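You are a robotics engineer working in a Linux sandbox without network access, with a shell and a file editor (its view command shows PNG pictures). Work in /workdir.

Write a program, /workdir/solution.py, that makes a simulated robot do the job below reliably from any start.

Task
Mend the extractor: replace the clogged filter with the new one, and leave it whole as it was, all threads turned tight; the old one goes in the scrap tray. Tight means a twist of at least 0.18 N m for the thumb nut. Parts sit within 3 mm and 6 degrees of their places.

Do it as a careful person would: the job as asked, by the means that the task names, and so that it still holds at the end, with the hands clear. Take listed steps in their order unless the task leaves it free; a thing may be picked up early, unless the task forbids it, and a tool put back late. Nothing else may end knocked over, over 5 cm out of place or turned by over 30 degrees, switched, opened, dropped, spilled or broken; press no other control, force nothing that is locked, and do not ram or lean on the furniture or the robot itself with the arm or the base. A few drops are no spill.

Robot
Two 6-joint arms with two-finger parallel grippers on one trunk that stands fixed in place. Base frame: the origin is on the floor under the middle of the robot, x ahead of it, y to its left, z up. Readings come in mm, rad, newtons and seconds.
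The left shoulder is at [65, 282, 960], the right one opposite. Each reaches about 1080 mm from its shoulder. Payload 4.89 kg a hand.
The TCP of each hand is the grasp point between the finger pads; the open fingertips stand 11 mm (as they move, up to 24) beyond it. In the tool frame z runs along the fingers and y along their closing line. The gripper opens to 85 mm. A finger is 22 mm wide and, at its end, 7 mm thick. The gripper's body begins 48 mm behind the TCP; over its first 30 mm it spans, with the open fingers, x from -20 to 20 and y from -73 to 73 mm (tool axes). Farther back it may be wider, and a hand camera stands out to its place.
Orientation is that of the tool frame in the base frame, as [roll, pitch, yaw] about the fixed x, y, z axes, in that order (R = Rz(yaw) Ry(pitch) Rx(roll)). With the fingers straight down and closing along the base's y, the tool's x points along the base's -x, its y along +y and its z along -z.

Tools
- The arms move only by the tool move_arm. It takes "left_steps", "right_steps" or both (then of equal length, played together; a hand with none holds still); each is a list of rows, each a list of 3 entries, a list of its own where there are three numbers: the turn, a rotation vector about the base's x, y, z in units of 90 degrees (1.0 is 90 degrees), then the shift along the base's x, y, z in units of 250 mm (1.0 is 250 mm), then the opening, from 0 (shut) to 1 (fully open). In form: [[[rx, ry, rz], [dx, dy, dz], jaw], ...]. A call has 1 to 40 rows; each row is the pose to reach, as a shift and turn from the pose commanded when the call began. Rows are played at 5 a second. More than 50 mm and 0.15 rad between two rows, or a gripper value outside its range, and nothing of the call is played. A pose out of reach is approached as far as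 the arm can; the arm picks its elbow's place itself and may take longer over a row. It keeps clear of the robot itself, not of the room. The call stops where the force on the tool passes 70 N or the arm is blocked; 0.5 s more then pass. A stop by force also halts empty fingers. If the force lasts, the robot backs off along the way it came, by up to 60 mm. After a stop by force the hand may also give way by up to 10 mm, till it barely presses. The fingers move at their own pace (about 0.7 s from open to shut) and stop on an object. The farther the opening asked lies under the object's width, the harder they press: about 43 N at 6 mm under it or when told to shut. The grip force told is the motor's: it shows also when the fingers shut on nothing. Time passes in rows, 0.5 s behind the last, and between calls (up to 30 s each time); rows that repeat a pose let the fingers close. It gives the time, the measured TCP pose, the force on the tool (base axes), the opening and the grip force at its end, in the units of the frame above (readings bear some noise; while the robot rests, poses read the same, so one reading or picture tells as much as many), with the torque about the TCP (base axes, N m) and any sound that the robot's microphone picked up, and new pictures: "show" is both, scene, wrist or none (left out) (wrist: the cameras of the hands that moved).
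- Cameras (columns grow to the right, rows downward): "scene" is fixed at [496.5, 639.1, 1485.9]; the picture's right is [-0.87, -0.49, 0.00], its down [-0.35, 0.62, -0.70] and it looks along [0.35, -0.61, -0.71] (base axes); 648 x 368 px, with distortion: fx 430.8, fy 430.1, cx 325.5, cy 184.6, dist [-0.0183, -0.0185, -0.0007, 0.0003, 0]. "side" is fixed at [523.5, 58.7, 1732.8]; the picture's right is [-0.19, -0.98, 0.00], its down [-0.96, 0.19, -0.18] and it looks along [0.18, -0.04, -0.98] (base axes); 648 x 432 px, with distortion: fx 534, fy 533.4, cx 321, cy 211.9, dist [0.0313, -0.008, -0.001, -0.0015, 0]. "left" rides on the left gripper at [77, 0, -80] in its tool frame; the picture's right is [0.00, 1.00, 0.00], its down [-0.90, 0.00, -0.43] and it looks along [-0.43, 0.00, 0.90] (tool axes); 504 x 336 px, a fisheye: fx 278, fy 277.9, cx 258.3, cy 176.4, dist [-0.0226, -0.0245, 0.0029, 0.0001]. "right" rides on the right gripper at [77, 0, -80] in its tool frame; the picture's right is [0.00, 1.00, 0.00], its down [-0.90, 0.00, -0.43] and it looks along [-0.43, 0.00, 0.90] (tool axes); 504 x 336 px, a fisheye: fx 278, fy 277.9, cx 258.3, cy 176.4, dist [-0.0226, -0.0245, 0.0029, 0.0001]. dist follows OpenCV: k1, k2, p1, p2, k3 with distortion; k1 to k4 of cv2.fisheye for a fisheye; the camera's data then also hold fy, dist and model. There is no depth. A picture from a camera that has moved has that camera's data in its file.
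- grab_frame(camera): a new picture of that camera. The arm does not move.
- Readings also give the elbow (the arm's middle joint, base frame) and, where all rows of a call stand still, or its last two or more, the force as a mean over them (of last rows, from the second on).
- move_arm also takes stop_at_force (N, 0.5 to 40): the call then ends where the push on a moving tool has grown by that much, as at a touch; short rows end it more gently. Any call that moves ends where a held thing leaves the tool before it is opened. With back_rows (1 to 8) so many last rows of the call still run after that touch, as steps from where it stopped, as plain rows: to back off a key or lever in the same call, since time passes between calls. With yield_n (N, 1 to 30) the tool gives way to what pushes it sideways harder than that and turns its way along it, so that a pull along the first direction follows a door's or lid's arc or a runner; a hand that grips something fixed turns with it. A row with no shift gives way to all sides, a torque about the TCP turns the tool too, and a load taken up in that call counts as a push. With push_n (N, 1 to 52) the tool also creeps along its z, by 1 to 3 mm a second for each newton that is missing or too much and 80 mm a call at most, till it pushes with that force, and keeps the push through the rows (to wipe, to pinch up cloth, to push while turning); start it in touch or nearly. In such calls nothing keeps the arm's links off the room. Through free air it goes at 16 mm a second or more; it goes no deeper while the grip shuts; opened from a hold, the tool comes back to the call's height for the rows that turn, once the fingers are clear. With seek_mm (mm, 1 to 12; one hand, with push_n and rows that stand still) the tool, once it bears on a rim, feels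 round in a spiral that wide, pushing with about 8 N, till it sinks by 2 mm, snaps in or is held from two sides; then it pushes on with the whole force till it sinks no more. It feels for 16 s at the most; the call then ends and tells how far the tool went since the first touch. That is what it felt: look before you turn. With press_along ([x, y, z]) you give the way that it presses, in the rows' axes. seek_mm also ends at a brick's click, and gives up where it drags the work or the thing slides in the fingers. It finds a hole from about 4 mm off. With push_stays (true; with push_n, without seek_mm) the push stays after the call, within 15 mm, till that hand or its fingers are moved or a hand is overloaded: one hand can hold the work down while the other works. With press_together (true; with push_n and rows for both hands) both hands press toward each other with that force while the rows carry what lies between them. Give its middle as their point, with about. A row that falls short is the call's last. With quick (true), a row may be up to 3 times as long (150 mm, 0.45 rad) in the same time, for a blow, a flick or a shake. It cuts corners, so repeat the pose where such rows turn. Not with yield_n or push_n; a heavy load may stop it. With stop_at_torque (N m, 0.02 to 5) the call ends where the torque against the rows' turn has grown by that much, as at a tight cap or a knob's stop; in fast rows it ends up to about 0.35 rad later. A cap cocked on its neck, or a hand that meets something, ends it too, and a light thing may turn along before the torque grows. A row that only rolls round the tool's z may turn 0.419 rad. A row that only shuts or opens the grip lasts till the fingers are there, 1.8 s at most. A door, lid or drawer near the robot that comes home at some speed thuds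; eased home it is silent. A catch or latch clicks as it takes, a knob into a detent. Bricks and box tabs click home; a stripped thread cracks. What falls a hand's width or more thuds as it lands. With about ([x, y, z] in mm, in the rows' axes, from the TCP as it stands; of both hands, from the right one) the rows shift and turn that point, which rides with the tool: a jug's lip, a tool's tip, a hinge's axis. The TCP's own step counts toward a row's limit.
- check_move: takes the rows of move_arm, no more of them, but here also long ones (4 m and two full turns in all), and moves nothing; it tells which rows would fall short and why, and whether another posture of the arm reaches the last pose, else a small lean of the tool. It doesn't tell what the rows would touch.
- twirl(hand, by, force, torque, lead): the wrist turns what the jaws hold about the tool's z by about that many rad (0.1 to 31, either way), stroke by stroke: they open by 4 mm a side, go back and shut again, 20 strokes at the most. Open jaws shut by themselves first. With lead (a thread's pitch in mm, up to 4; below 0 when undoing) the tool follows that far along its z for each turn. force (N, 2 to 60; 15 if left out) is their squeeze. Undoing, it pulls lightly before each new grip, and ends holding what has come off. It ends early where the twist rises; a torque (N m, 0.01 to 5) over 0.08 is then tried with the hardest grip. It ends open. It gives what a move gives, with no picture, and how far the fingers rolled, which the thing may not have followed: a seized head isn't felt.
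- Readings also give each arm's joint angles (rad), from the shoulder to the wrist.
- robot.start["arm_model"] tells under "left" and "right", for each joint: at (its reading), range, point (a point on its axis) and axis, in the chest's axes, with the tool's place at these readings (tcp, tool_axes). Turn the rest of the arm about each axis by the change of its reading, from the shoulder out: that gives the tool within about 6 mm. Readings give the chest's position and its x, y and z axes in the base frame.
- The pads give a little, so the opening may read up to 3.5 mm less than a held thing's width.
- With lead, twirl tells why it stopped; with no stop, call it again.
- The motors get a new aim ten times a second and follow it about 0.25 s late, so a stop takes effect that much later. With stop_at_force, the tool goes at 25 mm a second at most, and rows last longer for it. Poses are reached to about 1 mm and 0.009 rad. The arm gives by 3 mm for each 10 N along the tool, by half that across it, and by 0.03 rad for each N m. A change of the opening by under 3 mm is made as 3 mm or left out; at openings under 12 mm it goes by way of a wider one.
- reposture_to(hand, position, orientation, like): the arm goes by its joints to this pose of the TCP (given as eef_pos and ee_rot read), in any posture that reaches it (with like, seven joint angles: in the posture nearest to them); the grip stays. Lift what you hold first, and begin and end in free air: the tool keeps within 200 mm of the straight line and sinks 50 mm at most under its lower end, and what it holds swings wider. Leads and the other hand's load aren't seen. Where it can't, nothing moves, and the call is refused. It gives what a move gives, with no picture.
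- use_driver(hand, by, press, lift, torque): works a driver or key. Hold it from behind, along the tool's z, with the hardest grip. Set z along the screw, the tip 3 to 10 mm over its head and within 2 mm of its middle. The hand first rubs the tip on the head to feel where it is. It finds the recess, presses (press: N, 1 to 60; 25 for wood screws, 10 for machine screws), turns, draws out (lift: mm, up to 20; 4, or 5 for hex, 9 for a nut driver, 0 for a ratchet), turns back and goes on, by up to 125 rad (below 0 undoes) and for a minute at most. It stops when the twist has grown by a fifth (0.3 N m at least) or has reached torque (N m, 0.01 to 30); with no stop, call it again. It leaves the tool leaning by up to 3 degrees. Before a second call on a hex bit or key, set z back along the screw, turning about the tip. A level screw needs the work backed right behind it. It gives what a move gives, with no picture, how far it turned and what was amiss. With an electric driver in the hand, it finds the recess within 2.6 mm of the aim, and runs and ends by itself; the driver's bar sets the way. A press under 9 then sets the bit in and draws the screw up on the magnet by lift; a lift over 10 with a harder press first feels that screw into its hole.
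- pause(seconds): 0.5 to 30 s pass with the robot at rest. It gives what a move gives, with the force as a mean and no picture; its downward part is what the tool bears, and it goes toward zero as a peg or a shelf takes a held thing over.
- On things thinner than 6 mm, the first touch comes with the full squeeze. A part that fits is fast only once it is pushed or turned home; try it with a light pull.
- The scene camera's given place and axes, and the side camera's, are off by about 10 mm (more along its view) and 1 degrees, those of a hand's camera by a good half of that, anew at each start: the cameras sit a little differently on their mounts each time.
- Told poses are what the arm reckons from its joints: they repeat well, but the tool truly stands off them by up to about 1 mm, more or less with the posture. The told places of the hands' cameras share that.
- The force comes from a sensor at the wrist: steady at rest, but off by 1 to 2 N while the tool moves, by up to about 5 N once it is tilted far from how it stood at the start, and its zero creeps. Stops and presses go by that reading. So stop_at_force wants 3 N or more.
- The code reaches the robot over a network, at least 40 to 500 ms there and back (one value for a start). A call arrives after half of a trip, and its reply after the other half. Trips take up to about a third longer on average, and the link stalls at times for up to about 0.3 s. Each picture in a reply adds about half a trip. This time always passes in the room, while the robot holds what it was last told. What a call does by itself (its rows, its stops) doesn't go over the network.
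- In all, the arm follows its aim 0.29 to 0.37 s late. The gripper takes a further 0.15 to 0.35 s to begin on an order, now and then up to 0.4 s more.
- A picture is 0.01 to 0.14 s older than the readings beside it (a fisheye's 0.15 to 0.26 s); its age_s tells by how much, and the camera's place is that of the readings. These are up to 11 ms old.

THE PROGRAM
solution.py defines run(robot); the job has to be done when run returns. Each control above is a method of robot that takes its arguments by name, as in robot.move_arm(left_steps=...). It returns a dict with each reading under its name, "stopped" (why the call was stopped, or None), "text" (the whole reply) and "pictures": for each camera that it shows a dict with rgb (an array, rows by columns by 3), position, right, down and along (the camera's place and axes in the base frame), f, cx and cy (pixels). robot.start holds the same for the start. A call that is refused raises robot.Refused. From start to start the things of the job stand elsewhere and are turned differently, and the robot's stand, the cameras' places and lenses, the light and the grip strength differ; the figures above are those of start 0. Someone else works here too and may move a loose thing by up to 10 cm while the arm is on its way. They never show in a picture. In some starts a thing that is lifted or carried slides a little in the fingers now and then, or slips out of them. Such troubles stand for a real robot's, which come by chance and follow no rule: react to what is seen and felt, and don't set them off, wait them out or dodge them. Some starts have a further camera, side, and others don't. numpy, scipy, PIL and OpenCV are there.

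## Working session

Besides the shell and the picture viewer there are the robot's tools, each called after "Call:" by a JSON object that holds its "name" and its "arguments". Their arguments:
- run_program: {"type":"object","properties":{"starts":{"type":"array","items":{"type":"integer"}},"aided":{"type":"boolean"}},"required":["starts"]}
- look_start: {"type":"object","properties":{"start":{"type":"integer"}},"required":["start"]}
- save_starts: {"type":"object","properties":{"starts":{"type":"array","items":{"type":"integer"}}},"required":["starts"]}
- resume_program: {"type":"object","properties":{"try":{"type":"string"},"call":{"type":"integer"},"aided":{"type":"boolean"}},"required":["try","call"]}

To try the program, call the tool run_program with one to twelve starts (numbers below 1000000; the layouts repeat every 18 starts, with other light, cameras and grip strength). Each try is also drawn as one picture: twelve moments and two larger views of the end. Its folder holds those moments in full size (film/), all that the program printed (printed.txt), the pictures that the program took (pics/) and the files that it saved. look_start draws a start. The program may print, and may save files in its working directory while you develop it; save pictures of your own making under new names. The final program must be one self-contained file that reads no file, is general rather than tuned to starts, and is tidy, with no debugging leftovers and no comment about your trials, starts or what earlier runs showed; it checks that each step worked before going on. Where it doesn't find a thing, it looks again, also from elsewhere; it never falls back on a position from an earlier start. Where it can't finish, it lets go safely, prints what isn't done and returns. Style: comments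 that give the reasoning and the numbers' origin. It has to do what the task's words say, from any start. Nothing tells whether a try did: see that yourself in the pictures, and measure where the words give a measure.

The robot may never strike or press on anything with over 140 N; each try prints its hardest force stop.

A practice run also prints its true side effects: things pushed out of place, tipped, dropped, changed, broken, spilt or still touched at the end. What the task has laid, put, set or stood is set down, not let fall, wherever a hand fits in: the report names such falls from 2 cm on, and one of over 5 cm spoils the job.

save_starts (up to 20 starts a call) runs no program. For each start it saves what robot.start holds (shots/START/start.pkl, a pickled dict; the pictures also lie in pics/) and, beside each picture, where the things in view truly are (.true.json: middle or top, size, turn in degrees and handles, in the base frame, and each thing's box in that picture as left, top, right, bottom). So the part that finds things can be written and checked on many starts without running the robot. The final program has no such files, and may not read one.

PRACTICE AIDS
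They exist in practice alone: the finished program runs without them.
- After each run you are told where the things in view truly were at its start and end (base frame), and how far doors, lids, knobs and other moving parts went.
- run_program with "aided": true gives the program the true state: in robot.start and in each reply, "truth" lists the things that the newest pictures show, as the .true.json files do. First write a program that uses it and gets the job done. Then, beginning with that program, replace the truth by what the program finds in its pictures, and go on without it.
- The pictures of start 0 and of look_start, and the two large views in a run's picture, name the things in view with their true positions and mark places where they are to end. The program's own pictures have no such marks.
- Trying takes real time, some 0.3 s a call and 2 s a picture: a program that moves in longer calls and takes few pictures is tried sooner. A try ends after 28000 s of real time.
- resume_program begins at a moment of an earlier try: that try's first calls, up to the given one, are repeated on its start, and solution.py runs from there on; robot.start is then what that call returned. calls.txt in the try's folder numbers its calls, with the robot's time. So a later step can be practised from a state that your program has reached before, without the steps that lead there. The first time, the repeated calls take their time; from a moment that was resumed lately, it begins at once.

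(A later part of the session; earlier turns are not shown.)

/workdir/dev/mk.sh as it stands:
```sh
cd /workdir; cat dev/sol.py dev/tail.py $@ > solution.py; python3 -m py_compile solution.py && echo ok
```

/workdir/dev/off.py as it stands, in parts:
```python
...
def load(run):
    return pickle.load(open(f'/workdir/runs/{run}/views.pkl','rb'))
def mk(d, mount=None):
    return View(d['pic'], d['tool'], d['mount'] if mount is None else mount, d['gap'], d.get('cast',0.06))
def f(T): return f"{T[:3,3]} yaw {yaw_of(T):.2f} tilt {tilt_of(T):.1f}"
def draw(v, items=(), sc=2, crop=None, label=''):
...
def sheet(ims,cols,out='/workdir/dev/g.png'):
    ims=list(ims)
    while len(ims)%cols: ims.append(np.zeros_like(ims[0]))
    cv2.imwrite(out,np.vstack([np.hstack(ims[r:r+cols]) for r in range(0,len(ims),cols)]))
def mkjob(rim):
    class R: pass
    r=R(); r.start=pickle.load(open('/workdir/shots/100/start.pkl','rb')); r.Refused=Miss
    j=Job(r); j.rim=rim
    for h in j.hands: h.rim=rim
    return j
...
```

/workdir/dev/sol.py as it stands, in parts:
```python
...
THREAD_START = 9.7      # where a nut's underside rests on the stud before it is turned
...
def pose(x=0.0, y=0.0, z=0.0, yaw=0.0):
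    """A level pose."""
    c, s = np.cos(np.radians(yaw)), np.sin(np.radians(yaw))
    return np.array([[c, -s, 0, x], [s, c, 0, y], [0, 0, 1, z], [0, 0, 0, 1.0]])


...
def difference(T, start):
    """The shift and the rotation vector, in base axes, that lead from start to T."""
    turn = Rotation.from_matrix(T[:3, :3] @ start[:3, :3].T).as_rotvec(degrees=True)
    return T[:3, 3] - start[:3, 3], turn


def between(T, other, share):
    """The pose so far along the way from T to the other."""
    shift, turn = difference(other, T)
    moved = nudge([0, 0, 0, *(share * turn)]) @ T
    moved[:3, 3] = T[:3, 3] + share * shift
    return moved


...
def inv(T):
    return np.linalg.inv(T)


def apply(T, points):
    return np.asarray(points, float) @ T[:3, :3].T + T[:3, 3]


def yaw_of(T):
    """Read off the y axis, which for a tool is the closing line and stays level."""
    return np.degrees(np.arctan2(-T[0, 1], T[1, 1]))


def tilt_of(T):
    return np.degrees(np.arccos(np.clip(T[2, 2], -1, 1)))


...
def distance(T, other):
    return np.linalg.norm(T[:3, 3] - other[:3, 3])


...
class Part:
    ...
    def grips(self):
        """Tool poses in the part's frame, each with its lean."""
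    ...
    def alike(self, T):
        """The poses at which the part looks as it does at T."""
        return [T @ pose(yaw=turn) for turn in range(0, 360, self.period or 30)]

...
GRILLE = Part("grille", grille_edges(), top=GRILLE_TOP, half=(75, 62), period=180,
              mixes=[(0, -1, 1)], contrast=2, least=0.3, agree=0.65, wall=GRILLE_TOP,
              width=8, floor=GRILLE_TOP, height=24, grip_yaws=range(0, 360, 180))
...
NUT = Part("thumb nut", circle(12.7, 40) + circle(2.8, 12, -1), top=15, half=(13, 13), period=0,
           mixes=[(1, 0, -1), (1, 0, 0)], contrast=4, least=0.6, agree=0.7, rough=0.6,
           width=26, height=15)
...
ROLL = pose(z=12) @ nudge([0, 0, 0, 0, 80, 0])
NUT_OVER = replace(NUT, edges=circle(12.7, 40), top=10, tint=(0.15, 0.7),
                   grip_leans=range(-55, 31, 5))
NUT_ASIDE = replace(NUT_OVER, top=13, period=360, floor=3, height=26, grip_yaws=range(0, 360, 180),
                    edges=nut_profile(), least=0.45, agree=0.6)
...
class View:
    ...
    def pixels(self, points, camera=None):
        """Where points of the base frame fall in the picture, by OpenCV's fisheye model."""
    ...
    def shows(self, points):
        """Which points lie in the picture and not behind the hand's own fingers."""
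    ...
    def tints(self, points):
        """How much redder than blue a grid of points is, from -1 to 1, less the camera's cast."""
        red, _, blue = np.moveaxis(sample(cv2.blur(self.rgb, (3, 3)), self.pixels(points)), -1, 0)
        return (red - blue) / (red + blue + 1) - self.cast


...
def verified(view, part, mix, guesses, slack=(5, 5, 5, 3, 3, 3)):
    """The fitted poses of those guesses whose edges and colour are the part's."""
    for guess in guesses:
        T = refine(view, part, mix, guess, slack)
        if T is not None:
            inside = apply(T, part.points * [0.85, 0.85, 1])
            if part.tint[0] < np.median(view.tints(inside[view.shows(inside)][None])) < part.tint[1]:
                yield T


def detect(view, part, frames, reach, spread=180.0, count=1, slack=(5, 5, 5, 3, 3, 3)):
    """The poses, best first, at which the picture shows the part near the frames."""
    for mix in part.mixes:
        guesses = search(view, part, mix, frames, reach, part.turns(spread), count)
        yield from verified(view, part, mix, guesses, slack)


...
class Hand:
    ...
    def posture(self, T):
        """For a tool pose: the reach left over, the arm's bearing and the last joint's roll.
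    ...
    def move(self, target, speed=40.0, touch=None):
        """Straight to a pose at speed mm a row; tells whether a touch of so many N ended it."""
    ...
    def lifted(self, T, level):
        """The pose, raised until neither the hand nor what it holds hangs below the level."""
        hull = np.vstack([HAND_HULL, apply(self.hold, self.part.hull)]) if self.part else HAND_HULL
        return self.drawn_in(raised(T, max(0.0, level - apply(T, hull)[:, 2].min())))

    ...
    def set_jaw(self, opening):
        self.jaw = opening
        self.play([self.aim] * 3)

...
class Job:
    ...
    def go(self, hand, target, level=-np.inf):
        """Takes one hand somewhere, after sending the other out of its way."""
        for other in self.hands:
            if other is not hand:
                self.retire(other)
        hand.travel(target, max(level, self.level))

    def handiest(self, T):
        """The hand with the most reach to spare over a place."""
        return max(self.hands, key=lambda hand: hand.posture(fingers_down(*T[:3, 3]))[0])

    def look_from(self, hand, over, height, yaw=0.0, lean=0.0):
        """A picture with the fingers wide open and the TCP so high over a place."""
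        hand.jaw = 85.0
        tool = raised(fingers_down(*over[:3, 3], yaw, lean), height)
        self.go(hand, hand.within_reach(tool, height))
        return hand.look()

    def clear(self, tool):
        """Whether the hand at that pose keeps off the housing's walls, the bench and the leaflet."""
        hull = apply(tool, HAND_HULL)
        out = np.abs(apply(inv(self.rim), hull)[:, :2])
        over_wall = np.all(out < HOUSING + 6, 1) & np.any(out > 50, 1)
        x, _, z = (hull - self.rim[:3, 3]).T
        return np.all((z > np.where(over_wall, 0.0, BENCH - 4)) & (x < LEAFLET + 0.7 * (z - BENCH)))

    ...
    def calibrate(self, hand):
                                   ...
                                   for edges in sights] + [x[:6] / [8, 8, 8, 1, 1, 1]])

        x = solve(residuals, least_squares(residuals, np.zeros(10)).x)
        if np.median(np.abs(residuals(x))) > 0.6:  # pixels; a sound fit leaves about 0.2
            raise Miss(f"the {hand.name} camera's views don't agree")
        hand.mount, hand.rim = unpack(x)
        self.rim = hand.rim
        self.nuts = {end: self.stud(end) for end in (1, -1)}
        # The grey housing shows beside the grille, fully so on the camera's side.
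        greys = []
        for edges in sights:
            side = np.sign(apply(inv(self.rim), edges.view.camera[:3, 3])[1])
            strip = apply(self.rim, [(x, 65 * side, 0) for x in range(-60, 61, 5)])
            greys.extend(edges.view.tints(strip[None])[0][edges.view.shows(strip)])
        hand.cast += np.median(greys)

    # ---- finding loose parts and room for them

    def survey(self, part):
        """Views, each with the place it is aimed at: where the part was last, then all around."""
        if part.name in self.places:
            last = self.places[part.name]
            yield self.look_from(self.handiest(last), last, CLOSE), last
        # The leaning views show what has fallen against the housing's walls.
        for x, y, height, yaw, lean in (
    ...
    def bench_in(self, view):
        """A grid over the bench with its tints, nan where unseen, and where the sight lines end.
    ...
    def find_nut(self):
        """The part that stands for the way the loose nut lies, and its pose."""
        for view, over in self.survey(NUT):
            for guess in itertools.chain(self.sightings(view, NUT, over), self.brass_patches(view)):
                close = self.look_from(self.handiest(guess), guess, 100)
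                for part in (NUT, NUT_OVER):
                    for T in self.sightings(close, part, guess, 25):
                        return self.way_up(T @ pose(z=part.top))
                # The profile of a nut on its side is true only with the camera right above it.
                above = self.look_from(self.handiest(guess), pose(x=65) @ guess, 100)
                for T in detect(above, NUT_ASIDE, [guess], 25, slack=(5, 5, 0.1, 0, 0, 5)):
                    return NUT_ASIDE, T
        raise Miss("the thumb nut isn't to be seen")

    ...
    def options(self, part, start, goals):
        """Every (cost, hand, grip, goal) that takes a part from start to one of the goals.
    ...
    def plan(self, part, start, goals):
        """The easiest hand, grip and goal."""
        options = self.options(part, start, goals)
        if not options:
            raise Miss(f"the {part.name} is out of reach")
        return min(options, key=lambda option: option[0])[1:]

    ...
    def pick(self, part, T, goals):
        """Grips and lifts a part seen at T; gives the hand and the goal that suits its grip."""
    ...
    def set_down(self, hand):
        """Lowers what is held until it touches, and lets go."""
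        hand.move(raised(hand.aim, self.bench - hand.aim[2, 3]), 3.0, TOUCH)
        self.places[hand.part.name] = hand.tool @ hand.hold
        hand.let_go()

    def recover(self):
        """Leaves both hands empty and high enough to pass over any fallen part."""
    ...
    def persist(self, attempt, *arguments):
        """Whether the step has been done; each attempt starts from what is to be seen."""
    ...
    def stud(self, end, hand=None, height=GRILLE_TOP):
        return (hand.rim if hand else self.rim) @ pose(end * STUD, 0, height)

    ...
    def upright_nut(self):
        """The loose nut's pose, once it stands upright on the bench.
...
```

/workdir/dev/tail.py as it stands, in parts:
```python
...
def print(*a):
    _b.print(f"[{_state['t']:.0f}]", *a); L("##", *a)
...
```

```bash
cd /workdir/dev && cat > t24.py <<'EOF'
from off import *
import glob,os
ims=[];seen=set()
for run in sorted(glob.glob('/workdir/runs/014_*')):
    run=os.path.basename(run); V=load(run)
    for i,d in enumerate(V):
        if d['part'] or d['rim'] is None: continue
        v=mk(d)
        for t in d['truth'] or []:
            c=np.array(t['centre']) if 'centre' in t else None
            if t['name']=='thumb nut' and 80<t['tilt']<100 and c[2]>700 and v.shows(c[None]).all():
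                s=c-v.camera[:3,3]; sl=np.degrees(np.arctan2(np.hypot(*s[:2]),-s[2])); dist=np.linalg.norm(s)
                key=(run,round(sl/2),round(dist/10))
                if sl>22 or key in seen: continue
                seen.add(key)
                g=pose(c[0]+6,c[1]-5,c[2]-13); t0=time.time()
                T=next(detect(v,NUT_ASIDE,[g],25,slack=(5,5,.1,0,0,5)),None)
                print(run,i,f'slant {sl:.0f} dist {dist:.0f}',t['yaw'],'->',T is not None and (f(T),apply(T,[2.5,0,13])-c),f'{time.time()-t0:.1f}')
                p=v.pixels(c).astype(int); x0=np.clip(p[0]-30,0,444); y0=np.clip(p[1]-30,0,276)
                ims.append(draw(v,[(NUT_ASIDE,T,(0,255,0))] if T is not None else [],sc=4,crop=(x0,y0,x0+60,y0+60),label=f'{run[9:]}:{i} s{sl:.0f} d{dist:.0f}'))
sheet(ims,6)
EOF
time python3 t24.py
```

```text
014_start20 117 slant 12 dist 211 160.0 -> ('[747.68 115.44 740.  ] yaw -107.23 tilt 0.0', array([-1.06, -1.95, -0.  ])) 0.5
014_start20 132 slant 8 dist 311 160.0 -> ('[748.1  116.48 739.99] yaw -109.13 tilt 0.0', array([-0.72, -0.89, -0.01])) 0.4
014_start20 132 slant 14 dist 231 -84.0 -> False 1.0
014_start20 133 slant 16 dist 301 160.0 -> ('[751.06 118.37 740.  ] yaw -104.70 tilt 0.0', array([ 2.43,  0.95, -0.  ])) 1.0
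014_start20 134 slant 5 dist 323 160.0 -> ('[748.04 116.05 739.99] yaw -108.43 tilt 0.0', array([-0.76, -1.32, -0.01])) 0.4
014_start20 134 slant 19 dist 252 -84.0 -> False 0.9
014_start20 136 slant 17 dist 228 160.0 -> ('[749.07 116.64 740.  ] yaw -109.41 tilt 0.0', array([ 0.24, -0.72,  0.  ])) 0.4
014_start20 137 slant 17 dist 139 -84.0 -> False 1.0
014_start20 138 slant 14 dist 257 160.0 -> ('[747.95 115.88 740.  ] yaw -107.27 tilt 0.0', array([-0.8, -1.5, -0. ])) 0.4
014_start20 138 slant 13 dist 170 -84.0 -> False 0.9
014_start20 140 slant 18 dist 238 160.0 -> False 0.9
014_start20 142 slant 20 dist 269 160.0 -> False 0.9
014_start20 146 slant 16 dist 261 160.0 -> ('[748.62 116.59 740.  ] yaw -108.88 tilt 0.0', array([-0.19, -0.77, -0.  ])) 0.4
014_start20 147 slant 7 dist 287 160.0 -> ('[747.93 116.73 739.99] yaw -108.52 tilt 0.0', array([-0.87, -0.64, -0.01])) 0.4
014_start20 147 slant 18 dist 211 -84.0 -> ('[843.84 155.07 824.  ] yaw -0.03 tilt 0.0', array([ 7.34,  1.07, -0.  ])) 1.0
014_start20 155 slant 13 dist 317 160.0 -> ('[747.5  115.28 740.  ] yaw -107.98 tilt 0.0', array([-1.27, -2.09, -0.  ])) 0.4
014_start20 156 slant 15 dist 248 160.0 -> ('[748.13 116.64 740.  ] yaw -110.21 tilt 0.0', array([-0.73, -0.7 , -0.  ])) 0.4
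014_start20 156 slant 14 dist 160 -84.0 -> False 1.0
014_start20 159 slant 19 dist 257 160.0 -> False 1.0
014_start20 160 slant 4 dist 258 160.0 -> ('[748.41 116.78 739.99] yaw -109.48 tilt 0.0', array([-0.42, -0.57, -0.01])) 0.4
014_start20 172 slant 12 dist 306 160.0 -> ('[747.57 115.65 740.  ] yaw -109.74 tilt 0.0', array([-1.28, -1.7 , -0.  ])) 0.4
014_start20 173 slant 13 dist 327 160.0 -> ('[747.78 114.98 740.  ] yaw -107.93 tilt 0.0', array([-0.99, -2.4 , -0.  ])) 0.4
014_start20 179 slant 19 dist 228 160.0 -> ('[748.86 114.22 740.  ] yaw -110.32 tilt 0.0', array([-0.01, -3.12, -0.  ])) 0.4
014_start20 190 slant 13 dist 266 160.0 -> ('[748.29 115.98 739.99] yaw -108.54 tilt 0.0', array([-0.51, -1.39, -0.01])) 0.4
014_start20 190 slant 13 dist 180 -84.0 -> False 0.9
014_start20 210 slant 18 dist 142 -84.0 -> False 1.0
014_start20 211 slant 15 dist 249 160.0 -> ('[747.89 116.35 740.  ] yaw -109.88 tilt 0.0', array([-0.96, -1.  , -0.  ])) 0.4
014_start20 212 slant 13 dist 264 160.0 -> ('[748.32 115.53 739.99] yaw -109.58 tilt 0.0', array([-0.52, -1.83, -0.01])) 0.3
014_start20 212 slant 13 dist 179 -84.0 -> False 0.6
014_start20 230 slant 13 dist 170 -84.0 -> False 0.6
014_start20 262 slant 19 dist 133 -84.0 -> False 0.5
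014_start20 264 slant 19 dist 247 -84.0 -> False 0.5
014_start20 269 slant 13 dist 190 -84.0 -> ('[843.83 154.67 824.  ] yaw 6.14 tilt 0.0', array([7.32, 0.94, 0.  ])) 0.5
014_start20 273 slant 21 dist 235 160.0 -> ('[747.88 113.77 740.  ] yaw -108.17 tilt 0.0', array([-0.89, -3.61, -0.  ])) 0.3
014_start20 280 slant 19 dist 134 -84.0 -> False 0.6
014_start25 93 slant 22 dist 235 19.0 -> ('[725.41  26.55 739.99] yaw 102.79 tilt 0.0', array([ 1.85, -2.01, -0.01])) 0.3
014_start25 94 slant 14 dist 297 19.0 -> ('[724.38  27.18 739.99] yaw 106.53 tilt 0.0', array([ 0.66, -1.42, -0.01])) 0.4
014_start25 96 slant 19 dist 235 19.0 -> False 0.7
014_start25 102 slant 20 dist 238 19.0 -> ('[724.03  32.54 740.  ] yaw 110.67 tilt 0.0', array([0.14, 3.88, 0.  ])) 0.3
014_start25 106 slant 17 dist 241 19.0 -> ('[725.21  28.79 739.99] yaw 107.68 tilt 0.0', array([ 1.45,  0.17, -0.01])) 0.3
014_start25 133 slant 17 dist 264 19.0 -> ('[724.81  29.15 740.  ] yaw 108.34 tilt 0.0', array([ 1.03,  0.52, -0.  ])) 0.2
014_start25 141 slant 21 dist 272 19.0 -> False 0.6
014_start25 155 slant 19 dist 223 19.0 -> ('[725.7   26.96 739.99] yaw 102.89 tilt 0.0', array([ 2.14, -1.6 , -0.01])) 0.6
014_start25 168 slant 6 dist 298 19.0 -> ('[724.08  29.33 739.99] yaw 108.28 tilt 0.0', array([ 0.29,  0.71, -0.01])) 0.2
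014_start6 18 slant 22 dist 349 -108.0 -> ('[797.25 196.95 740.  ] yaw -19.39 tilt 0.0', array([ 0.61,  0.12, -0.  ])) 0.4
014_start6 23 slant 9 dist 314 -108.0 -> ('[795.98 196.39 739.99] yaw -18.81 tilt 0.0', array([-0.65, -0.42, -0.01])) 0.4
014_start6 56 slant 20 dist 302 -108.0 -> ('[797.02 195.22 740.  ] yaw -17.94 tilt 0.0', array([ 0.4 , -1.55, -0.  ])) 0.4
014_start6 72 slant 18 dist 260 -108.0 -> False 0.7
014_start6 176 slant 6 dist 240 -108.0 -> ('[797.2  196.14 739.99] yaw -18.24 tilt 0.0', array([ 0.58, -0.64, -0.01])) 0.3
014_start6 177 slant 15 dist 204 -108.0 -> ('[797.43 195.9  740.  ] yaw -17.15 tilt 0.0', array([ 0.82, -0.84,  0.  ])) 0.3
014_start6 178 slant 10 dist 181 -108.0 -> ('[797.24 196.16 739.99] yaw -17.99 tilt 0.0', array([ 0.62, -0.62, -0.01])) 0.2
014_start6 180 slant 5 dist 241 -108.0 -> ('[796.96 196.05 739.99] yaw -17.82 tilt 0.0', array([ 0.34, -0.71, -0.01])) 0.3
014_start6 181 slant 13 dist 210 -108.0 -> ('[797.21 195.82 739.99] yaw -17.74 tilt 0.0', array([ 0.59, -0.94, -0.01])) 0.2
014_start6 182 slant 7 dist 189 -108.0 -> ('[797.4  196.51 739.98] yaw -17.92 tilt 0.0', array([ 0.78, -0.26, -0.02])) 0.3
014_start6 220 slant 20 dist 255 -108.0 -> ('[799.7  194.73 740.  ] yaw -18.12 tilt 0.0', array([ 2.08, -1.05, -0.  ])) 0.3
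014_start6 221 slant 19 dist 319 -108.0 -> ('[797.27 195.07 740.  ] yaw -17.77 tilt 0.0', array([-0.35, -0.7 , -0.  ])) 0.3
014_start6 244 slant 20 dist 255 -108.0 -> ('[799.89 194.9  740.  ] yaw -16.33 tilt 0.0', array([ 2.29, -0.8 , -0.  ])) 0.3
014_start6 280 slant 21 dist 294 -108.0 -> ('[797.02 195.27 740.  ] yaw -19.40 tilt 0.0', array([-0.63, -0.56, -0.  ])) 0.2
real	0m39.699s
user	0m38.521s
sys	0m1.631s
```

View /workdir/dev/g.png

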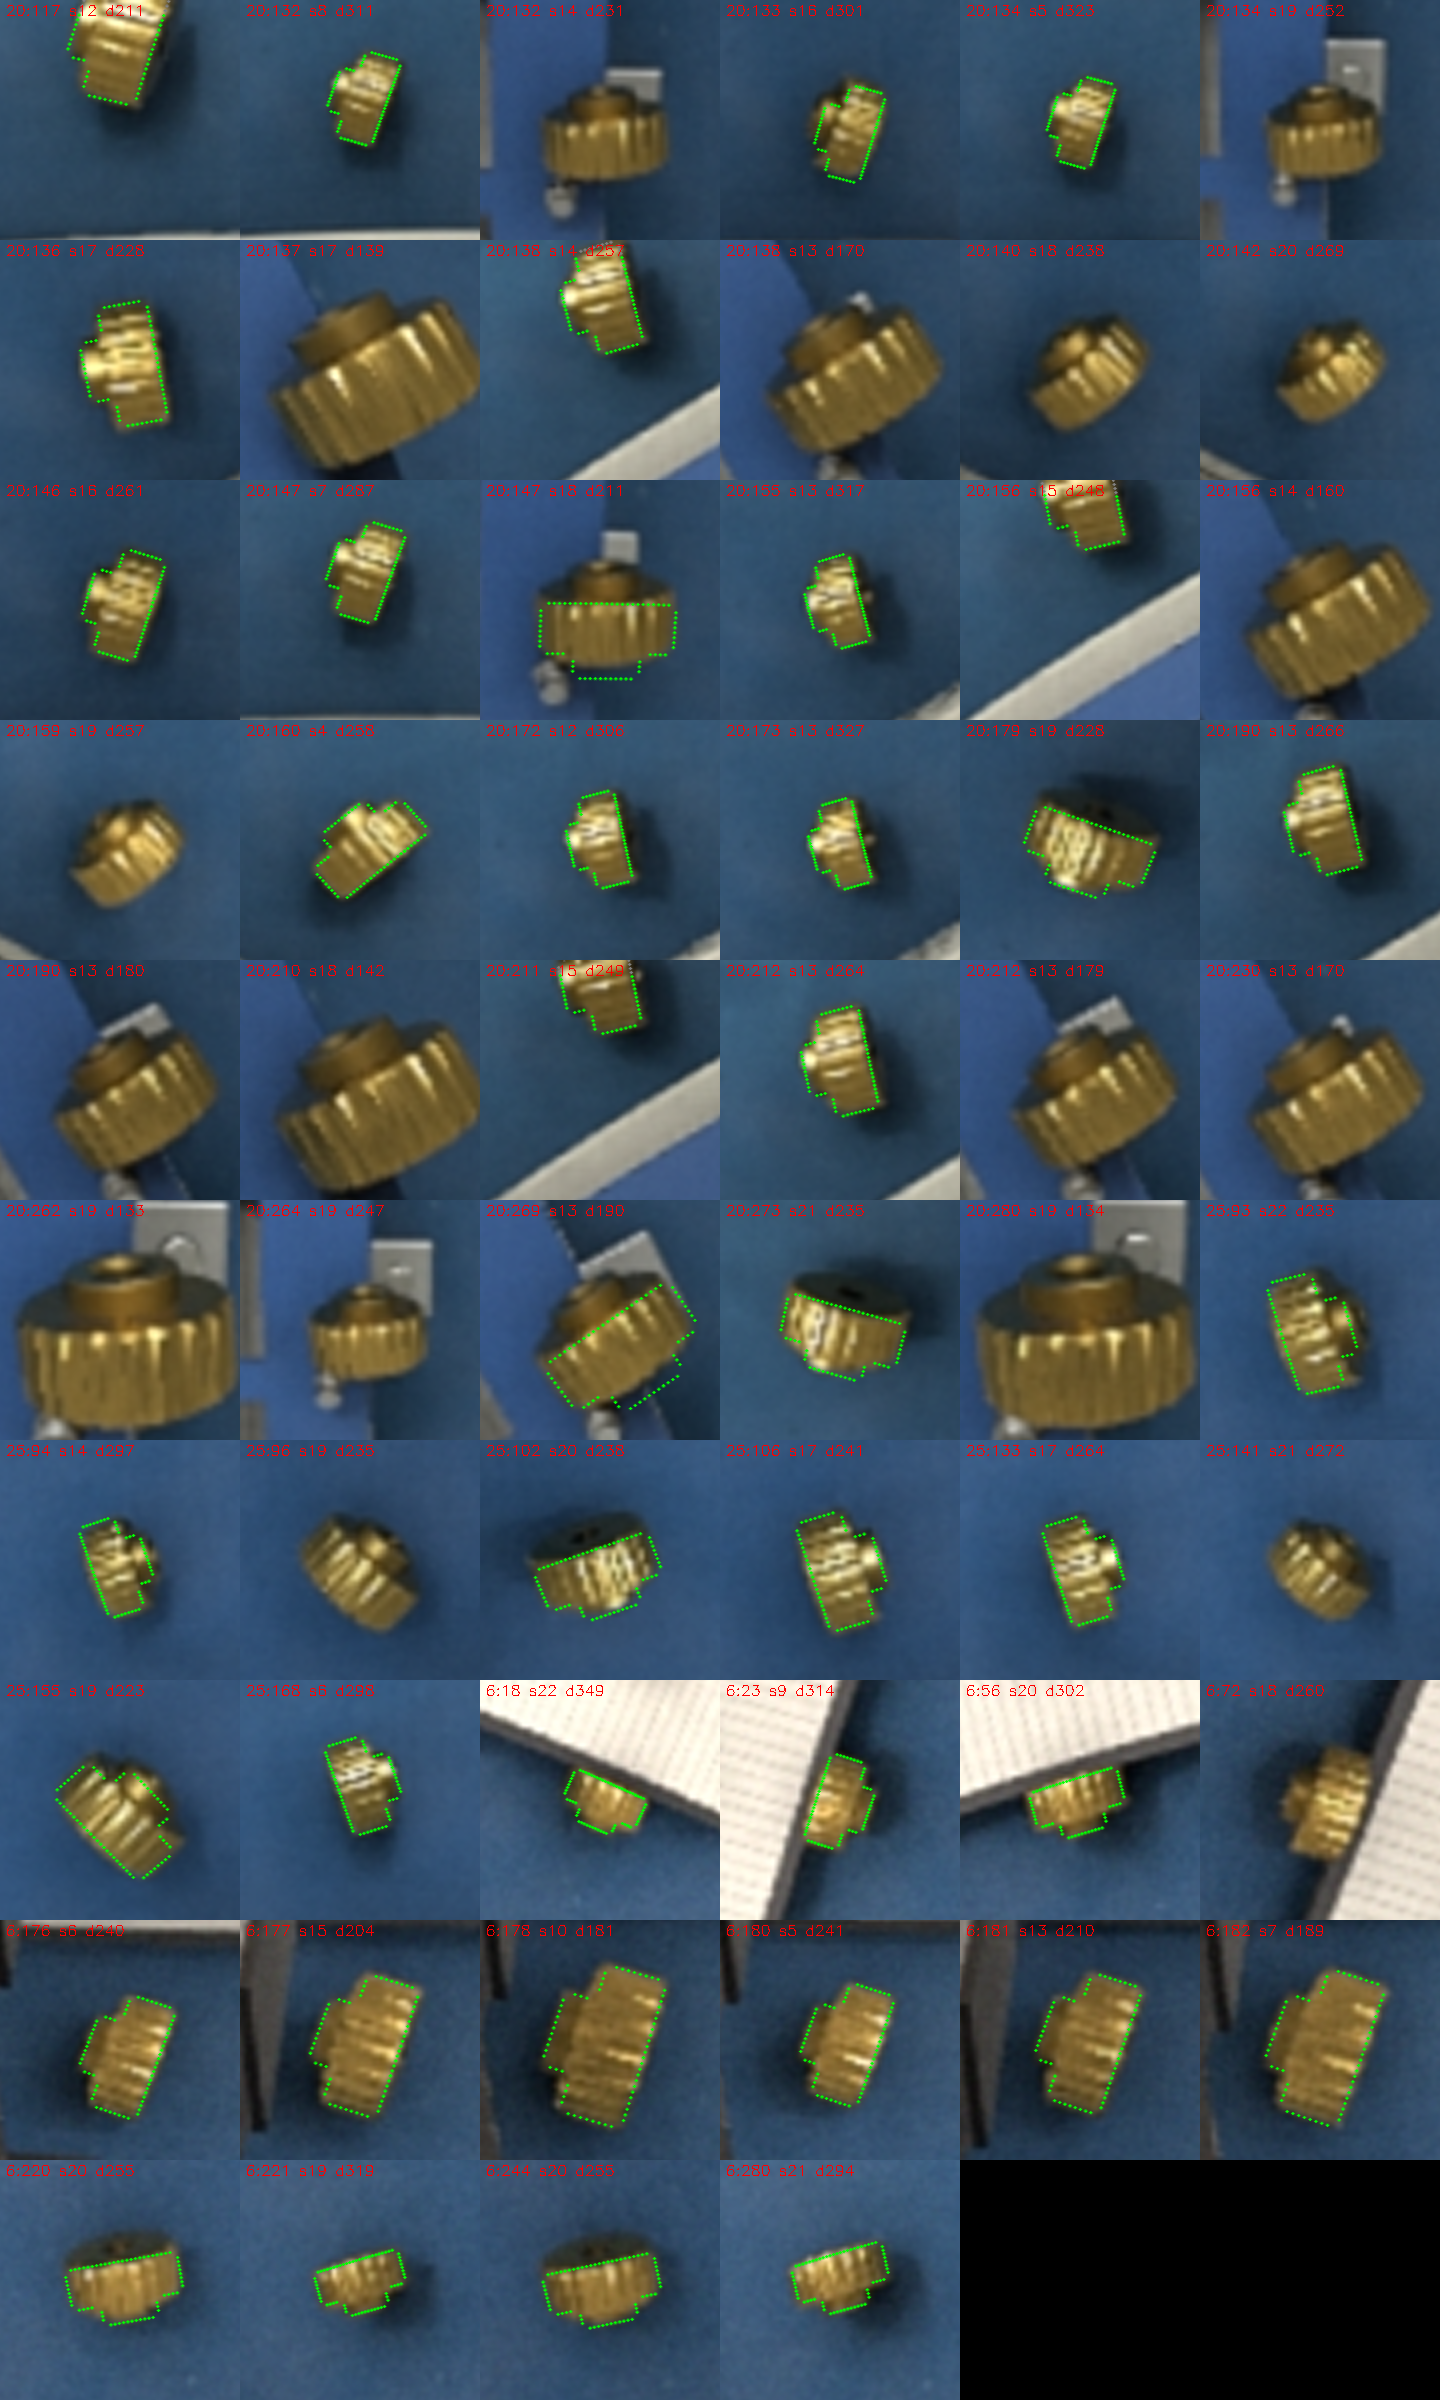

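```bash
cd /workdir/dev && python3 - <<'EOF'
s=open('sol.py').read()
a='''                close = self.look_from(self.handiest(guess), guess, 100)
'''
b='''                hand = self.handiest(guess)
                close = self.look_from(hand, guess, 100)
'''
assert a in s; s=s.replace(a,b)
a='''                # The profile of a nut on its side is true only with the camera right above it.
                above = self.look_from(self.handiest(guess), pose(x=65) @ guess, 100)
'''
b='''                # The profile of a nut on its side is true only with the camera right above it.
                above = self.look_from(hand, pose(y=70 * hand.side) @ guess, 100, 90 * hand.side)
'''
assert a in s; s=s.replace(a,b)
open('sol.py','w').write(s)
EOF
grep -h PARK ../runs/011_*/log.txt | awk 'NR%3==0' | cut -c1-150; grep -h "CAL left" ../runs/011_*/log.txt | cut -c1-60
cat > t25.py <<'EOF'
from off import *
import re,glob
class Fake:
    def __init__(s,J): s.J=J; s.bad=[]
for run in sorted(glob.glob('/workdir/runs/011_*')):
    L=open(run+'/log.txt').read()
    g=re.findall(r"'grille', array\(\[ *([-\d.]+), *([-\d.]+)\]",L)[-1]; r=re.findall(r"CAL right \[ *([-\d.]+) +([-\d.]+)",L)[-1]
    J=mkjob(pose(float(r[0]),float(r[1]),820,90)); home=pose(float(g[0]),float(g[1]),740,90)
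    t0=time.time()
    places=NUT.alike(home); rolled=[p@ROLL for p in places]
    handy=[p for p in places if J.options(NUT_ASIDE,p,rolled)]
    o=J.options(NUT_OVER,home,[p@ROLL for p in handy])
    out=f"{run[18:]} rim {r} home {g} handy {[round(yaw_of(p)) for p in handy]} {time.time()-t0:.1f}s"
    def show(part,T,goals):
        h,grip,goal=J.plan(part,T,goals); rows=[]
        h.part=part; h.hold=inv(grip); h.aim=h.lifted(T@grip,J.level)
        h.play=lambda poses,touch=None: rows.extend(poses)
        a=h.aim; h.move(h.lifted(goal@grip,J.level),25); P=np.array([h.posture(x) for x in rows])
        st=max(distance(x,y) for x,y in zip([a,*rows],rows)); an=max(np.linalg.norm(difference(x,y)[1]) for x,y in zip([a,*rows],rows))
        tot=max(np.linalg.norm(difference(x,a)[1]) for x in rows)
        return f"\n   {h.name} tilt {180-tilt_of(T@grip):.0f}->{180-tilt_of(goal@grip):.0f} yaw {yaw_of(T@grip):.0f}->{yaw_of(goal@grip):.0f} roll {P[0,2]:.0f}..{P[-1,2]:.0f} ({P[:,2].min():.0f},{P[:,2].max():.0f}) spare {P[:,0].min():.0f} rows {len(rows)} step {st:.0f} {an:.1f} tot {tot:.0f}",goal
    s,goal=show(NUT_OVER,home,[p@ROLL for p in handy]); out+=s
    s,_=show(NUT_ASIDE,pose(*home[:3,3],yaw_of(goal)),rolled); out+=s
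    print(out)
EOF
python3 t25.py
```

```text
[  659.2] PARK 19 [686.59 -96.43 739.72] yaw 89.85 tilt 0.0
[  585.4] PARK 21 [ 737.65 -244.48  740.09] yaw 90.13 tilt 0.0
[  666.4] PARK 19 [ 737.03 -196.2   740.14] yaw 89.95 tilt 0.0
[  610.2] PARK 19 [ 737.05 -146.14  740.19] yaw 89.92 tilt 0.0
[  613.5] PARK 19 [737.48 -44.26 740.62] yaw 90.11 tilt 0.0
[  637.7] PARK 19 [ 687.32 -247.49  740.14] yaw 90.10 tilt 0.0
[  628.9] PARK 20 [743.05 260.7  739.82] yaw 90.00 tilt 0.0
[  560.5] PARK 19 [ 736.7  -196.84  740.22] yaw 89.93 tilt 0.0
[  682.4] PARK 19 [ 689.59 -146.93  739.94] yaw 89.96 tilt 0.0
[  588.6] PARK 20 [739.93 -97.91 740.44] yaw 89.94 tilt 0.0
[  594.3] PARK 19 [687.39 -46.75 741.02] yaw 89.93 tilt 0.0
[   38.5] CAL left [807.07  80.25 819.72] yaw 89.85 tilt 0.0
[   36.3] CAL left [806.66  79.85 819.72] yaw 90.29 tilt 0.0
[   70.1] CAL left [856.89 -70.17 820.09] yaw 90.15 tilt 0.0
[   69.5] CAL left [857.05 -20.71 820.14] yaw 89.89 tilt 0.0
[   49.7] CAL left [857.3   30.7  820.19] yaw 89.92 tilt 0.0
[   44.9] CAL left [857.16 129.97 820.62] yaw 90.11 tilt 0.0
[   74.4] CAL left [806.92 -70.12 820.14] yaw 90.04 tilt 0.0
[   43.7] CAL left [857.06  80.71 819.82] yaw 90.00 tilt 0.0
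[   79.8] CAL left [856.72 -20.01 820.22] yaw 89.93 tilt 0.0
[   40.9] CAL left [806.71  30.   819.94] yaw 89.96 tilt 0.0
[   38.6] CAL left [857.12  78.96 820.44] yaw 89.94 tilt 0.0
[   44.2] CAL left [807.59 130.11 821.02] yaw 89.93 tilt 0.0Traceback (most recent call last):
  File "/workdir/dev/t25.py", line 7, in <module>
    g=re.findall(r"'grille', array\(\[ *([-\d.]+), *([-\d.]+)\]",L)[-1]; r=re.findall(r"CAL right \[ *([-\d.]+) +([-\d.]+)",L)[-1]
      ~~~~~~~~~~~~~~~~~~~~~~~~~~~~~~~~~~~~~~~~~~~~~~~~~~~~~~~~~~~~~^^^^
IndexError: list index out of range
```

```bash
cd /workdir/dev && sed -i "s#runs/011_\*#runs/014_*#" t25.py && python3 t25.py
```

```text
start11 rim ('856.4', '79.27') home ('739.89', '-92.07') handy [90, 120, 150, -120, -90, -60, -30, 0, 30, 60] 2.8s
   right tilt 25->55 yaw 90->-60 roll 76..-45 (-45,76) spare 44 rows 29 step 1 6.0 tot 157
   right tilt 25->55 yaw -60->-60 roll -81..-45 (-81,-45) spare 96 rows 15 step 3 5.7 tot 80
start16 rim ('807.67', '29.06') home ('687.72', '-141.97') handy [90, 120, 150, 180, -150, -120, -90, -60, -30, 0, 30, 60] 3.0s
   right tilt 25->55 yaw 90->-30 roll 80..-20 (-20,80) spare 41 rows 26 step 1 5.7 tot 135
   right tilt 25->55 yaw -30->-60 roll -48..-40 (-51,-40) spare 151 rows 15 step 3 6.1 tot 85
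start17 rim ('806.89', '30.24') home ('683.44', '-146.45') handy [90, 120, 150, 180, -150, -120, -90, -60, -30, 0, 30, 60] 3.0s
   right tilt 25->55 yaw 90->-30 roll 81..-20 (-20,81) spare 46 rows 26 step 1 5.7 tot 135
   right tilt 25->55 yaw -30->-30 roll -46..-20 (-46,-20) spare 44 rows 14 step 3 6.2 tot 80
start19 rim ('805.58', '81.31') home ('689.22', '-96.11') handy [90, 120, 150, 180, -150, -120, -90, -60, -30, 0, 30, 60] 2.4s
   right tilt 25->55 yaw 90->90 roll 80..43 (43,80) spare 64 rows 14 step 3 6.2 tot 80
   right tilt 25->55 yaw 90->90 roll 80..43 (43,80) spare 62 rows 15 step 3 5.7 tot 80
start20 rim ('856.06', '80.92') home ('738.48', '257.54') handy [90, 120, 150, 180, -150, -120, -90, -60, -30, 0, 30, 60] 1.4s
   left tilt 25->55 yaw 90->60 roll 99..32 (32,99) spare 99 rows 19 step 2 4.8 tot 85
   left tilt 25->55 yaw 60->60 roll 68..32 (32,68) spare 97 rows 14 step 3 6.2 tot 80
start22 rim ('856.86', '-19.83') home ('737.39', '-188.21') handy [90, 120, 150, 180, -150, -120, -90, -60, -30, 0, 30, 60] 2.1s
   right tilt 25->55 yaw 90->-60 roll 84..-37 (-37,84) spare 66 rows 29 step 1 6.0 tot 157
   right tilt 25->55 yaw -60->-60 roll -74..-37 (-74,-37) spare 102 rows 14 step 3 6.2 tot 80
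start23 rim ('806.88', '30.06') home ('687.29', '-144.22') handy [90, 120, 150, 180, -150, -120, -90, -60, -30, 0, 30, 60] 1.9s
   right tilt 25->55 yaw 90->-30 roll 81..-20 (-20,81) spare 42 rows 26 step 1 5.7 tot 135
   right tilt 25->55 yaw -30->-60 roll -48..-40 (-51,-40) spare 152 rows 15 step 3 6.1 tot 85
start25 rim ('856.83', '80.') home ('739.01', '-96.45') handy [90, 120, 150, -120, -90, -60, -30, 0, 30, 60] 2.7s
   right tilt 25->55 yaw 90->-60 roll 76..-44 (-44,76) spare 46 rows 29 step 1 6.0 tot 157
   right tilt 25->55 yaw -60->-60 roll -81..-44 (-81,-44) spare 97 rows 15 step 3 5.7 tot 80
start26 rim ('807.26', '130.87') home ('687.05', '-45.99') handy [90, 120, 150, 180, -150, -120, -90, -60, -30, 0, 30, 60] 3.3s
   right tilt 25->55 yaw 90->-60 roll 71..-49 (-49,71) spare 80 rows 29 step 1 6.0 tot 157
   left tilt 25->55 yaw -60->-120 roll -39..-68 (-68,-39) spare 67 rows 19 step 2 5.5 tot 97
start28 rim ('857.62', '-69.94') home ('739.54', '-246.22') handy [90, 120, 150, 180, -150, -120, -90, -60, -30, 0, 30, 60] 2.1s
   right tilt 25->55 yaw 90->-60 roll 90..-33 (-33,90) spare 70 rows 30 step 1 5.8 tot 157
   right tilt 25->55 yaw -60->-60 roll -69..-33 (-69,-33) spare 97 rows 14 step 3 6.2 tot 80
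start6 rim ('806.89', '29.97') home ('687.54', '-144.47') handy [90, 120, 150, 180, -150, -120, -90, -60, -30, 0, 30, 60] 1.8s
   right tilt 25->55 yaw 90->-30 roll 81..-20 (-20,81) spare 41 rows 26 step 1 5.7 tot 135
   right tilt 25->55 yaw -30->-60 roll -48..-40 (-51,-40) spare 151 rows 15 step 3 6.1 tot 85Traceback (most recent call last):
  File "/workdir/dev/t25.py", line 7, in <module>
    g=re.findall(r"'grille', array\(\[ *([-\d.]+), *([-\d.]+)\]",L)[-1]; r=re.findall(r"CAL right \[ *([-\d.]+) +([-\d.]+)",L)[-1]
      ~~~~~~~~~~~~~~~~~~~~~~~~~~~~~~~~~~~~~~~~~~~~~~~~~~~~~~~~~~~~~^^^^
IndexError: list index out of range
```

```bash
cd /workdir/dev && cat > nutdrop.py <<'EOF'


# ======================= development: only the fallen-nut recovery
_rng = np.random.default_rng()
FLIP_FIRST, DROPS = True, 1
def _drop(self, hand, goal):
    a, b = hand.aim, hand.lifted(goal @ inv(hand.hold), self.level)
    n = int(max(distance(a, b) / 25, np.linalg.norm(difference(b, a)[1]) / 8)) + 1
    u = _rng.uniform(0, 1); k = int(u * n); frac = u * n - k
    rows = []
    for i, sh in enumerate([min(1.0, (i + frac) / n) for i in range(0, k + 3)]):
        shift, turn = difference(between(a, b, sh), a)
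        rows.append([(turn / 90).tolist(), (shift / 250).tolist(), 50 / 85 if i >= k else 0.0])
    L('DROP', hand.part.name, f'{u:.2f}', (between(a, b, u) @ hand.hold)[:3, 3] - self.rim[:3, 3])
    hand.reading = hand.robot.move_arm(**{hand.name + '_steps': rows}); hand.aim = hand.tool
    hand.part = None; hand.set_jaw(0.0); self.places[NUT.name] = goal
    self.recover()
def _run(robot):
    job = Job(robot)
    end = int(_rng.choice([1, -1]))
    for st in [(job.find_extractor,), *((job.calibrate, h) for h in job.hands), (job.take_off_nut, end)]:
        if not job.persist(*st): return print('FAILED setup')
    job.places[NUT.name] = job.homes[NUT.name] = job.nuts.pop(end)
    def flip():
        rolled = [p @ ROLL for p in NUT.alike(job.homes[GRILLE.name])]
        hand, goal = job.pick(NUT_OVER, job.upright_nut() @ pose(z=3), rolled)
        job.go(hand, goal @ inv(hand.hold)); job.set_down(hand)
        part, T = job.find_nut()
        hand, goal = job.pick(NUT_ASIDE, T @ pose(yaw=180), rolled)
        job.go(hand, goal @ inv(hand.hold)); job.set_down(hand)
    def drop():
        hand, goal = job.pick(NUT, job.upright_nut(), NUT.alike(job.stud(end, None, THREAD_START)))
        _drop(job, hand, goal)
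    for k, act in enumerate([flip] * FLIP_FIRST + [drop] * DROPS + [job.upright_nut]):
        if not job.persist(act): return print('FAILED', k)
        L('## done', k)
    print('all recovered')
EOF
sh mk.sh dev/nutdrop.py
```

```text
ok
```

Call:
{"name": "run_program", "arguments": {"starts": [16,22], "aided": true}}

```text
start 16: the program ran to its end; ended at 84 s after 45 calls; force stops 0; side effects: none; picture: runs/015_start16/film.png
truly, at the start (base frame, mm): new filter middle [825.0, 217.0, 753.0], turned -139.0 degrees; filter grille middle [807.0, 30.0, 832.0], turned -90.0 degrees; thumb nut middle [807.0, 96.0, 831.0], turned -90.0 degrees; thumb nut middle [807.0, -35.0, 831.0], turned -90.0 degrees; clogged filter middle [807.0, 30.0, 803.0], turned -90.0 degrees; scrap tray top [842.0, -195.0, 744.0], turned -90.0 degrees
truly, at the end (base frame, mm): new filter middle [825.0, 217.0, 753.0], turned -139.0 degrees; filter grille middle [807.0, 30.0, 832.0], turned -90.0 degrees; thumb nut middle [807.0, 96.0, 831.0], turned -90.0 degrees; thumb nut middle [807.0, -36.0, 831.0], turned -90.0 degrees; clogged filter middle [807.0, 30.0, 803.0], turned -90.0 degrees; scrap tray top [842.0, -195.0, 744.0], turned -90.0 degrees; scrap tray middle [842.0, -195.0, 754.0], turned -90.0 degrees; extractor leaflet middle [1042.0, 17.0, 873.0], turned -92.0 degrees
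[77]   setback: there is no room for the grille on the bench
[78]   setback: there is no room for the grille on the bench
[80]   setback: there is no room for the grille on the bench
[81]   setback: there is no room for the grille on the bench
[83]   setback: there is no room for the grille on the bench
[84]   setback: there is no room for the grille on the bench
[84] FAILED setup

start 22: the program ran to its end; ended at 90 s after 46 calls; force stops 0; side effects: none; picture: runs/015_start22/film.png
truly, at the start (base frame, mm): new filter middle [785.0, 223.0, 753.0], turned 83.0 degrees; filter grille middle [857.0, -20.0, 832.0], turned -90.0 degrees; thumb nut middle [857.0, 46.0, 831.0], turned -90.0 degrees; thumb nut middle [857.0, -85.0, 831.0], turned -90.0 degrees; clogged filter middle [857.0, -20.0, 803.0], turned -90.0 degrees; scrap tray top [892.0, -245.0, 744.0], turned -90.0 degrees
truly, at the end (base frame, mm): new filter middle [785.0, 223.0, 753.0], turned 83.0 degrees; filter grille middle [857.0, -20.0, 832.0], turned -90.0 degrees; thumb nut middle [857.0, 46.0, 831.0], turned -90.0 degrees; thumb nut middle [857.0, -85.0, 831.0], turned -90.0 degrees; clogged filter middle [857.0, -20.0, 803.0], turned -90.0 degrees; scrap tray top [892.0, -245.0, 744.0], turned -90.0 degrees; scrap tray middle [892.0, -245.0, 754.0], turned -90.0 degrees; extractor leaflet middle [1074.0, 76.0, 873.0], turned -96.0 degrees
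[83]   setback: there is no room for the grille on the bench
[85]   setback: there is no room for the grille on the bench
[86]   setback: there is no room for the grille on the bench
[87]   setback: there is no room for the grille on the bench
[89]   setback: there is no room for the grille on the bench
[90]   setback: there is no room for the grille on the bench
[90] FAILED setup
```

```bash
cd /workdir/dev && grep CAL ../runs/015_start16/log.txt; cat > t26.py <<'EOF'
from off import *
V=load('015_start16'); d=V[-1]; v=mk(d); J=mkjob(d['rim'])
grid,t=J.bench_in(v); print(np.nanpercentile(t,[5,25,50,75,95]), J.bench, np.percentile(grid[...,2],[5,50,95]))
print(J.options(GRILLE,J.rim,[pose(687,-142,740,90)])[:1], J.options(GRILLE,J.rim,[J.rim])[:1])
for lean,g in GRILLE.grips(): print(lean,(J.rim@g)[:3,3],J.clear(J.rim@g),J.hands[1].posture(J.rim@g))
EOF
python3 t26.py | head -20
```

```text
[   37.1] CAL left [806.6   30.21 819.12] yaw 90.09 tilt 0.0 [ 73.01   0.65 -82.09] cast -0.164
[   67.2] CAL right [807.5   29.15 819.12] yaw 90.09 tilt 0.0 [ 74.89  -2.47 -77.4 ] cast 0.052
[-0.23 -0.2  -0.16  0.21  0.62] 739.1176767433369 [739.12 739.12 823.12]
[(np.float64(253.72636814100565), <sol.Hand object at 0x7efc43787770>, array([[-0.87,  0.  , -0.5 ,  9.  ],
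       [ 0.  ,  1.  ,  0.  ,  0.  ],
       [ 0.5 ,  0.  , -0.87, 31.78],
       [ 0.  ,  0.  ,  0.  ,  1.  ]]), array([[   0.,   -1.,    0.,  687.],
       [   1.,    0.,    0., -142.],
       [   0.,    0.,    1.,  740.],
       [   0.,    0.,    0.,    1.]]))] [(np.float64(250.3812756851794), <sol.Hand object at 0x7efc43787770>, array([[-0.87,  0.  , -0.5 ,  9.  ],
       [ 0.  ,  1.  ,  0.  ,  0.  ],
       [ 0.5 ,  0.  , -0.87, 31.78],
       [ 0.  ,  0.  ,  0.  ,  1.  ]]), array([[ -0.  ,  -1.  ,   0.  , 806.6 ],
       [  1.  ,  -0.  ,   0.  ,  30.21],
       [  0.  ,   0.  ,   1.  , 819.12],
       [  0.  ,   0.  ,   0.  ,   1.  ]]))]
-30 [806.59  39.21 850.9 ] True (np.float64(-32.39126114450437), np.float64(29.710498234765844), np.float64(56.70991886581197))
-30 [806.62  21.21 850.9 ] True (np.float64(109.28149290303429), np.float64(13.716264683048692), np.float64(-105.64273498263513))
-25 [806.59  37.85 851.02] True (np.float64(-19.46058637786689), np.float64(28.628838868413375), np.float64(59.029166407627514))
-25 [806.61  22.56 851.02] True (np.float64(99.85671979841231), np.float64(15.100401879931193), np.float64(-106.48654788686821))
-20 [806.59  36.42 850.93] True (np.float64(-6.539003822020277), np.float64(27.473653171035664), np.float64(61.130306202344656))
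-20 [806.61  24.   850.93] True (np.float64(89.75629597095804), np.float64(16.518919242689783), np.float64(-107.4260519147341))
```

```bash
cd /workdir/dev && python3 - <<'EOF'
s=open('sol.py').read()
i=s.index("        # The grey housing shows beside the grille"); j=s.index("    # ---- finding loose parts")
s=s[:i]+'''        # The grey housing shows beside the grille, fully so on the camera's side.
        view = self.look_from(hand, self.rim, 110)
        side = np.sign(apply(inv(self.rim), view.camera[:3, 3])[1])
        hand.cast += view.tint(apply(self.rim, [(x, 65 * side, 0) for x in range(-60, 61, 5)]))

'''+s[j:]
a='''        return (red - blue) / (red + blue + 1) - self.cast
'''
s=s.replace(a,a+'''
    def tint(self, points):
        return np.median(self.tints(points[self.shows(points)][None]))
''')
a='''        if T is not None:
            inside = apply(T, part.points * [0.85, 0.85, 1])
            if part.tint[0] < np.median(view.tints(inside[view.shows(inside)][None])) < part.tint[1]:
                yield T
'''
b='''        inside = part.points * [0.85, 0.85, 1]
        if T is not None and part.tint[0] < view.tint(apply(T, inside)) < part.tint[1]:
            yield T
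'''
assert a in s; s=s.replace(a,b)
open('sol.py','w').write(s)
EOF
sh mk.sh dev/nutdrop.py
```

```text
ok
```

Call:
{"name": "run_program", "arguments": {"starts": [16,22], "aided": true}}

```text
start 16: the program ran to its end; ended at 791 s after 211 calls; force stops 0; side effects: none; picture: runs/016_start16/film.png
truly, at the start (base frame, mm): new filter middle [825.0, 217.0, 753.0], turned -139.0 degrees; filter grille middle [807.0, 30.0, 832.0], turned -90.0 degrees; thumb nut middle [807.0, 96.0, 831.0], turned -90.0 degrees; thumb nut middle [807.0, -35.0, 831.0], turned -90.0 degrees; clogged filter middle [807.0, 30.0, 803.0], turned -90.0 degrees; scrap tray top [842.0, -195.0, 744.0], turned -90.0 degrees
truly, at the end (base frame, mm): new filter middle [825.0, 217.0, 753.0], turned -139.0 degrees; filter grille middle [807.0, 30.0, 832.0], turned -90.0 degrees; thumb nut middle [807.0, 96.0, 831.0], turned -90.0 degrees; thumb nut middle [686.0, -137.0, 753.0], turned -120.0 degrees; clogged filter middle [807.0, 30.0, 803.0], turned -90.0 degrees; scrap tray top [842.0, -195.0, 744.0], turned -90.0 degrees; scrap tray middle [842.0, -195.0, 754.0], turned -90.0 degrees; extractor leaflet middle [1042.0, 17.0, 873.0], turned -92.0 degrees
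[484]   setback: the thumb nut is out of reach
[551]   setback: the thumb nut is no longer where it was seen
[610]   setback: the thumb nut is no longer where it was seen
[660]   setback: the thumb nut is no longer where it was seen
[729]   setback: the thumb nut is no longer where it was seen
[788]   setback: the thumb nut is no longer where it was seen
[791] FAILED 0

start 22: the program ran to its end; ended at 669 s after 196 calls; force stops 0; side effects: none; picture: runs/016_start22/film.png
truly, at the start (base frame, mm): new filter middle [785.0, 223.0, 753.0], turned 83.0 degrees; filter grille middle [857.0, -20.0, 832.0], turned -90.0 degrees; thumb nut middle [857.0, 46.0, 831.0], turned -90.0 degrees; thumb nut middle [857.0, -85.0, 831.0], turned -90.0 degrees; clogged filter middle [857.0, -20.0, 803.0], turned -90.0 degrees; scrap tray top [892.0, -245.0, 744.0], turned -90.0 degrees
truly, at the end (base frame, mm): new filter middle [785.0, 223.0, 753.0], turned 83.0 degrees; filter grille middle [857.0, -20.0, 832.0], turned -90.0 degrees; thumb nut middle [857.0, 46.0, 831.0], turned -90.0 degrees; thumb nut middle [729.0, -191.0, 753.0], turned 90.0 degrees; clogged filter middle [857.0, -20.0, 803.0], turned -90.0 degrees; scrap tray top [892.0, -245.0, 744.0], turned -90.0 degrees; scrap tray middle [892.0, -245.0, 754.0], turned -90.0 degrees; extractor leaflet middle [1074.0, 76.0, 873.0], turned -96.0 degrees
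[336]   setback: the thumb nut is out of reach
[464]   setback: the thumb nut is no longer where it was seen
[519]   setback: the thumb nut is no longer where it was seen
[564]   setback: the thumb nut is no longer where it was seen
[611]   setback: the thumb nut is no longer where it was seen
[666]   setback: the thumb nut is no longer where it was seen
[668] FAILED 0
```

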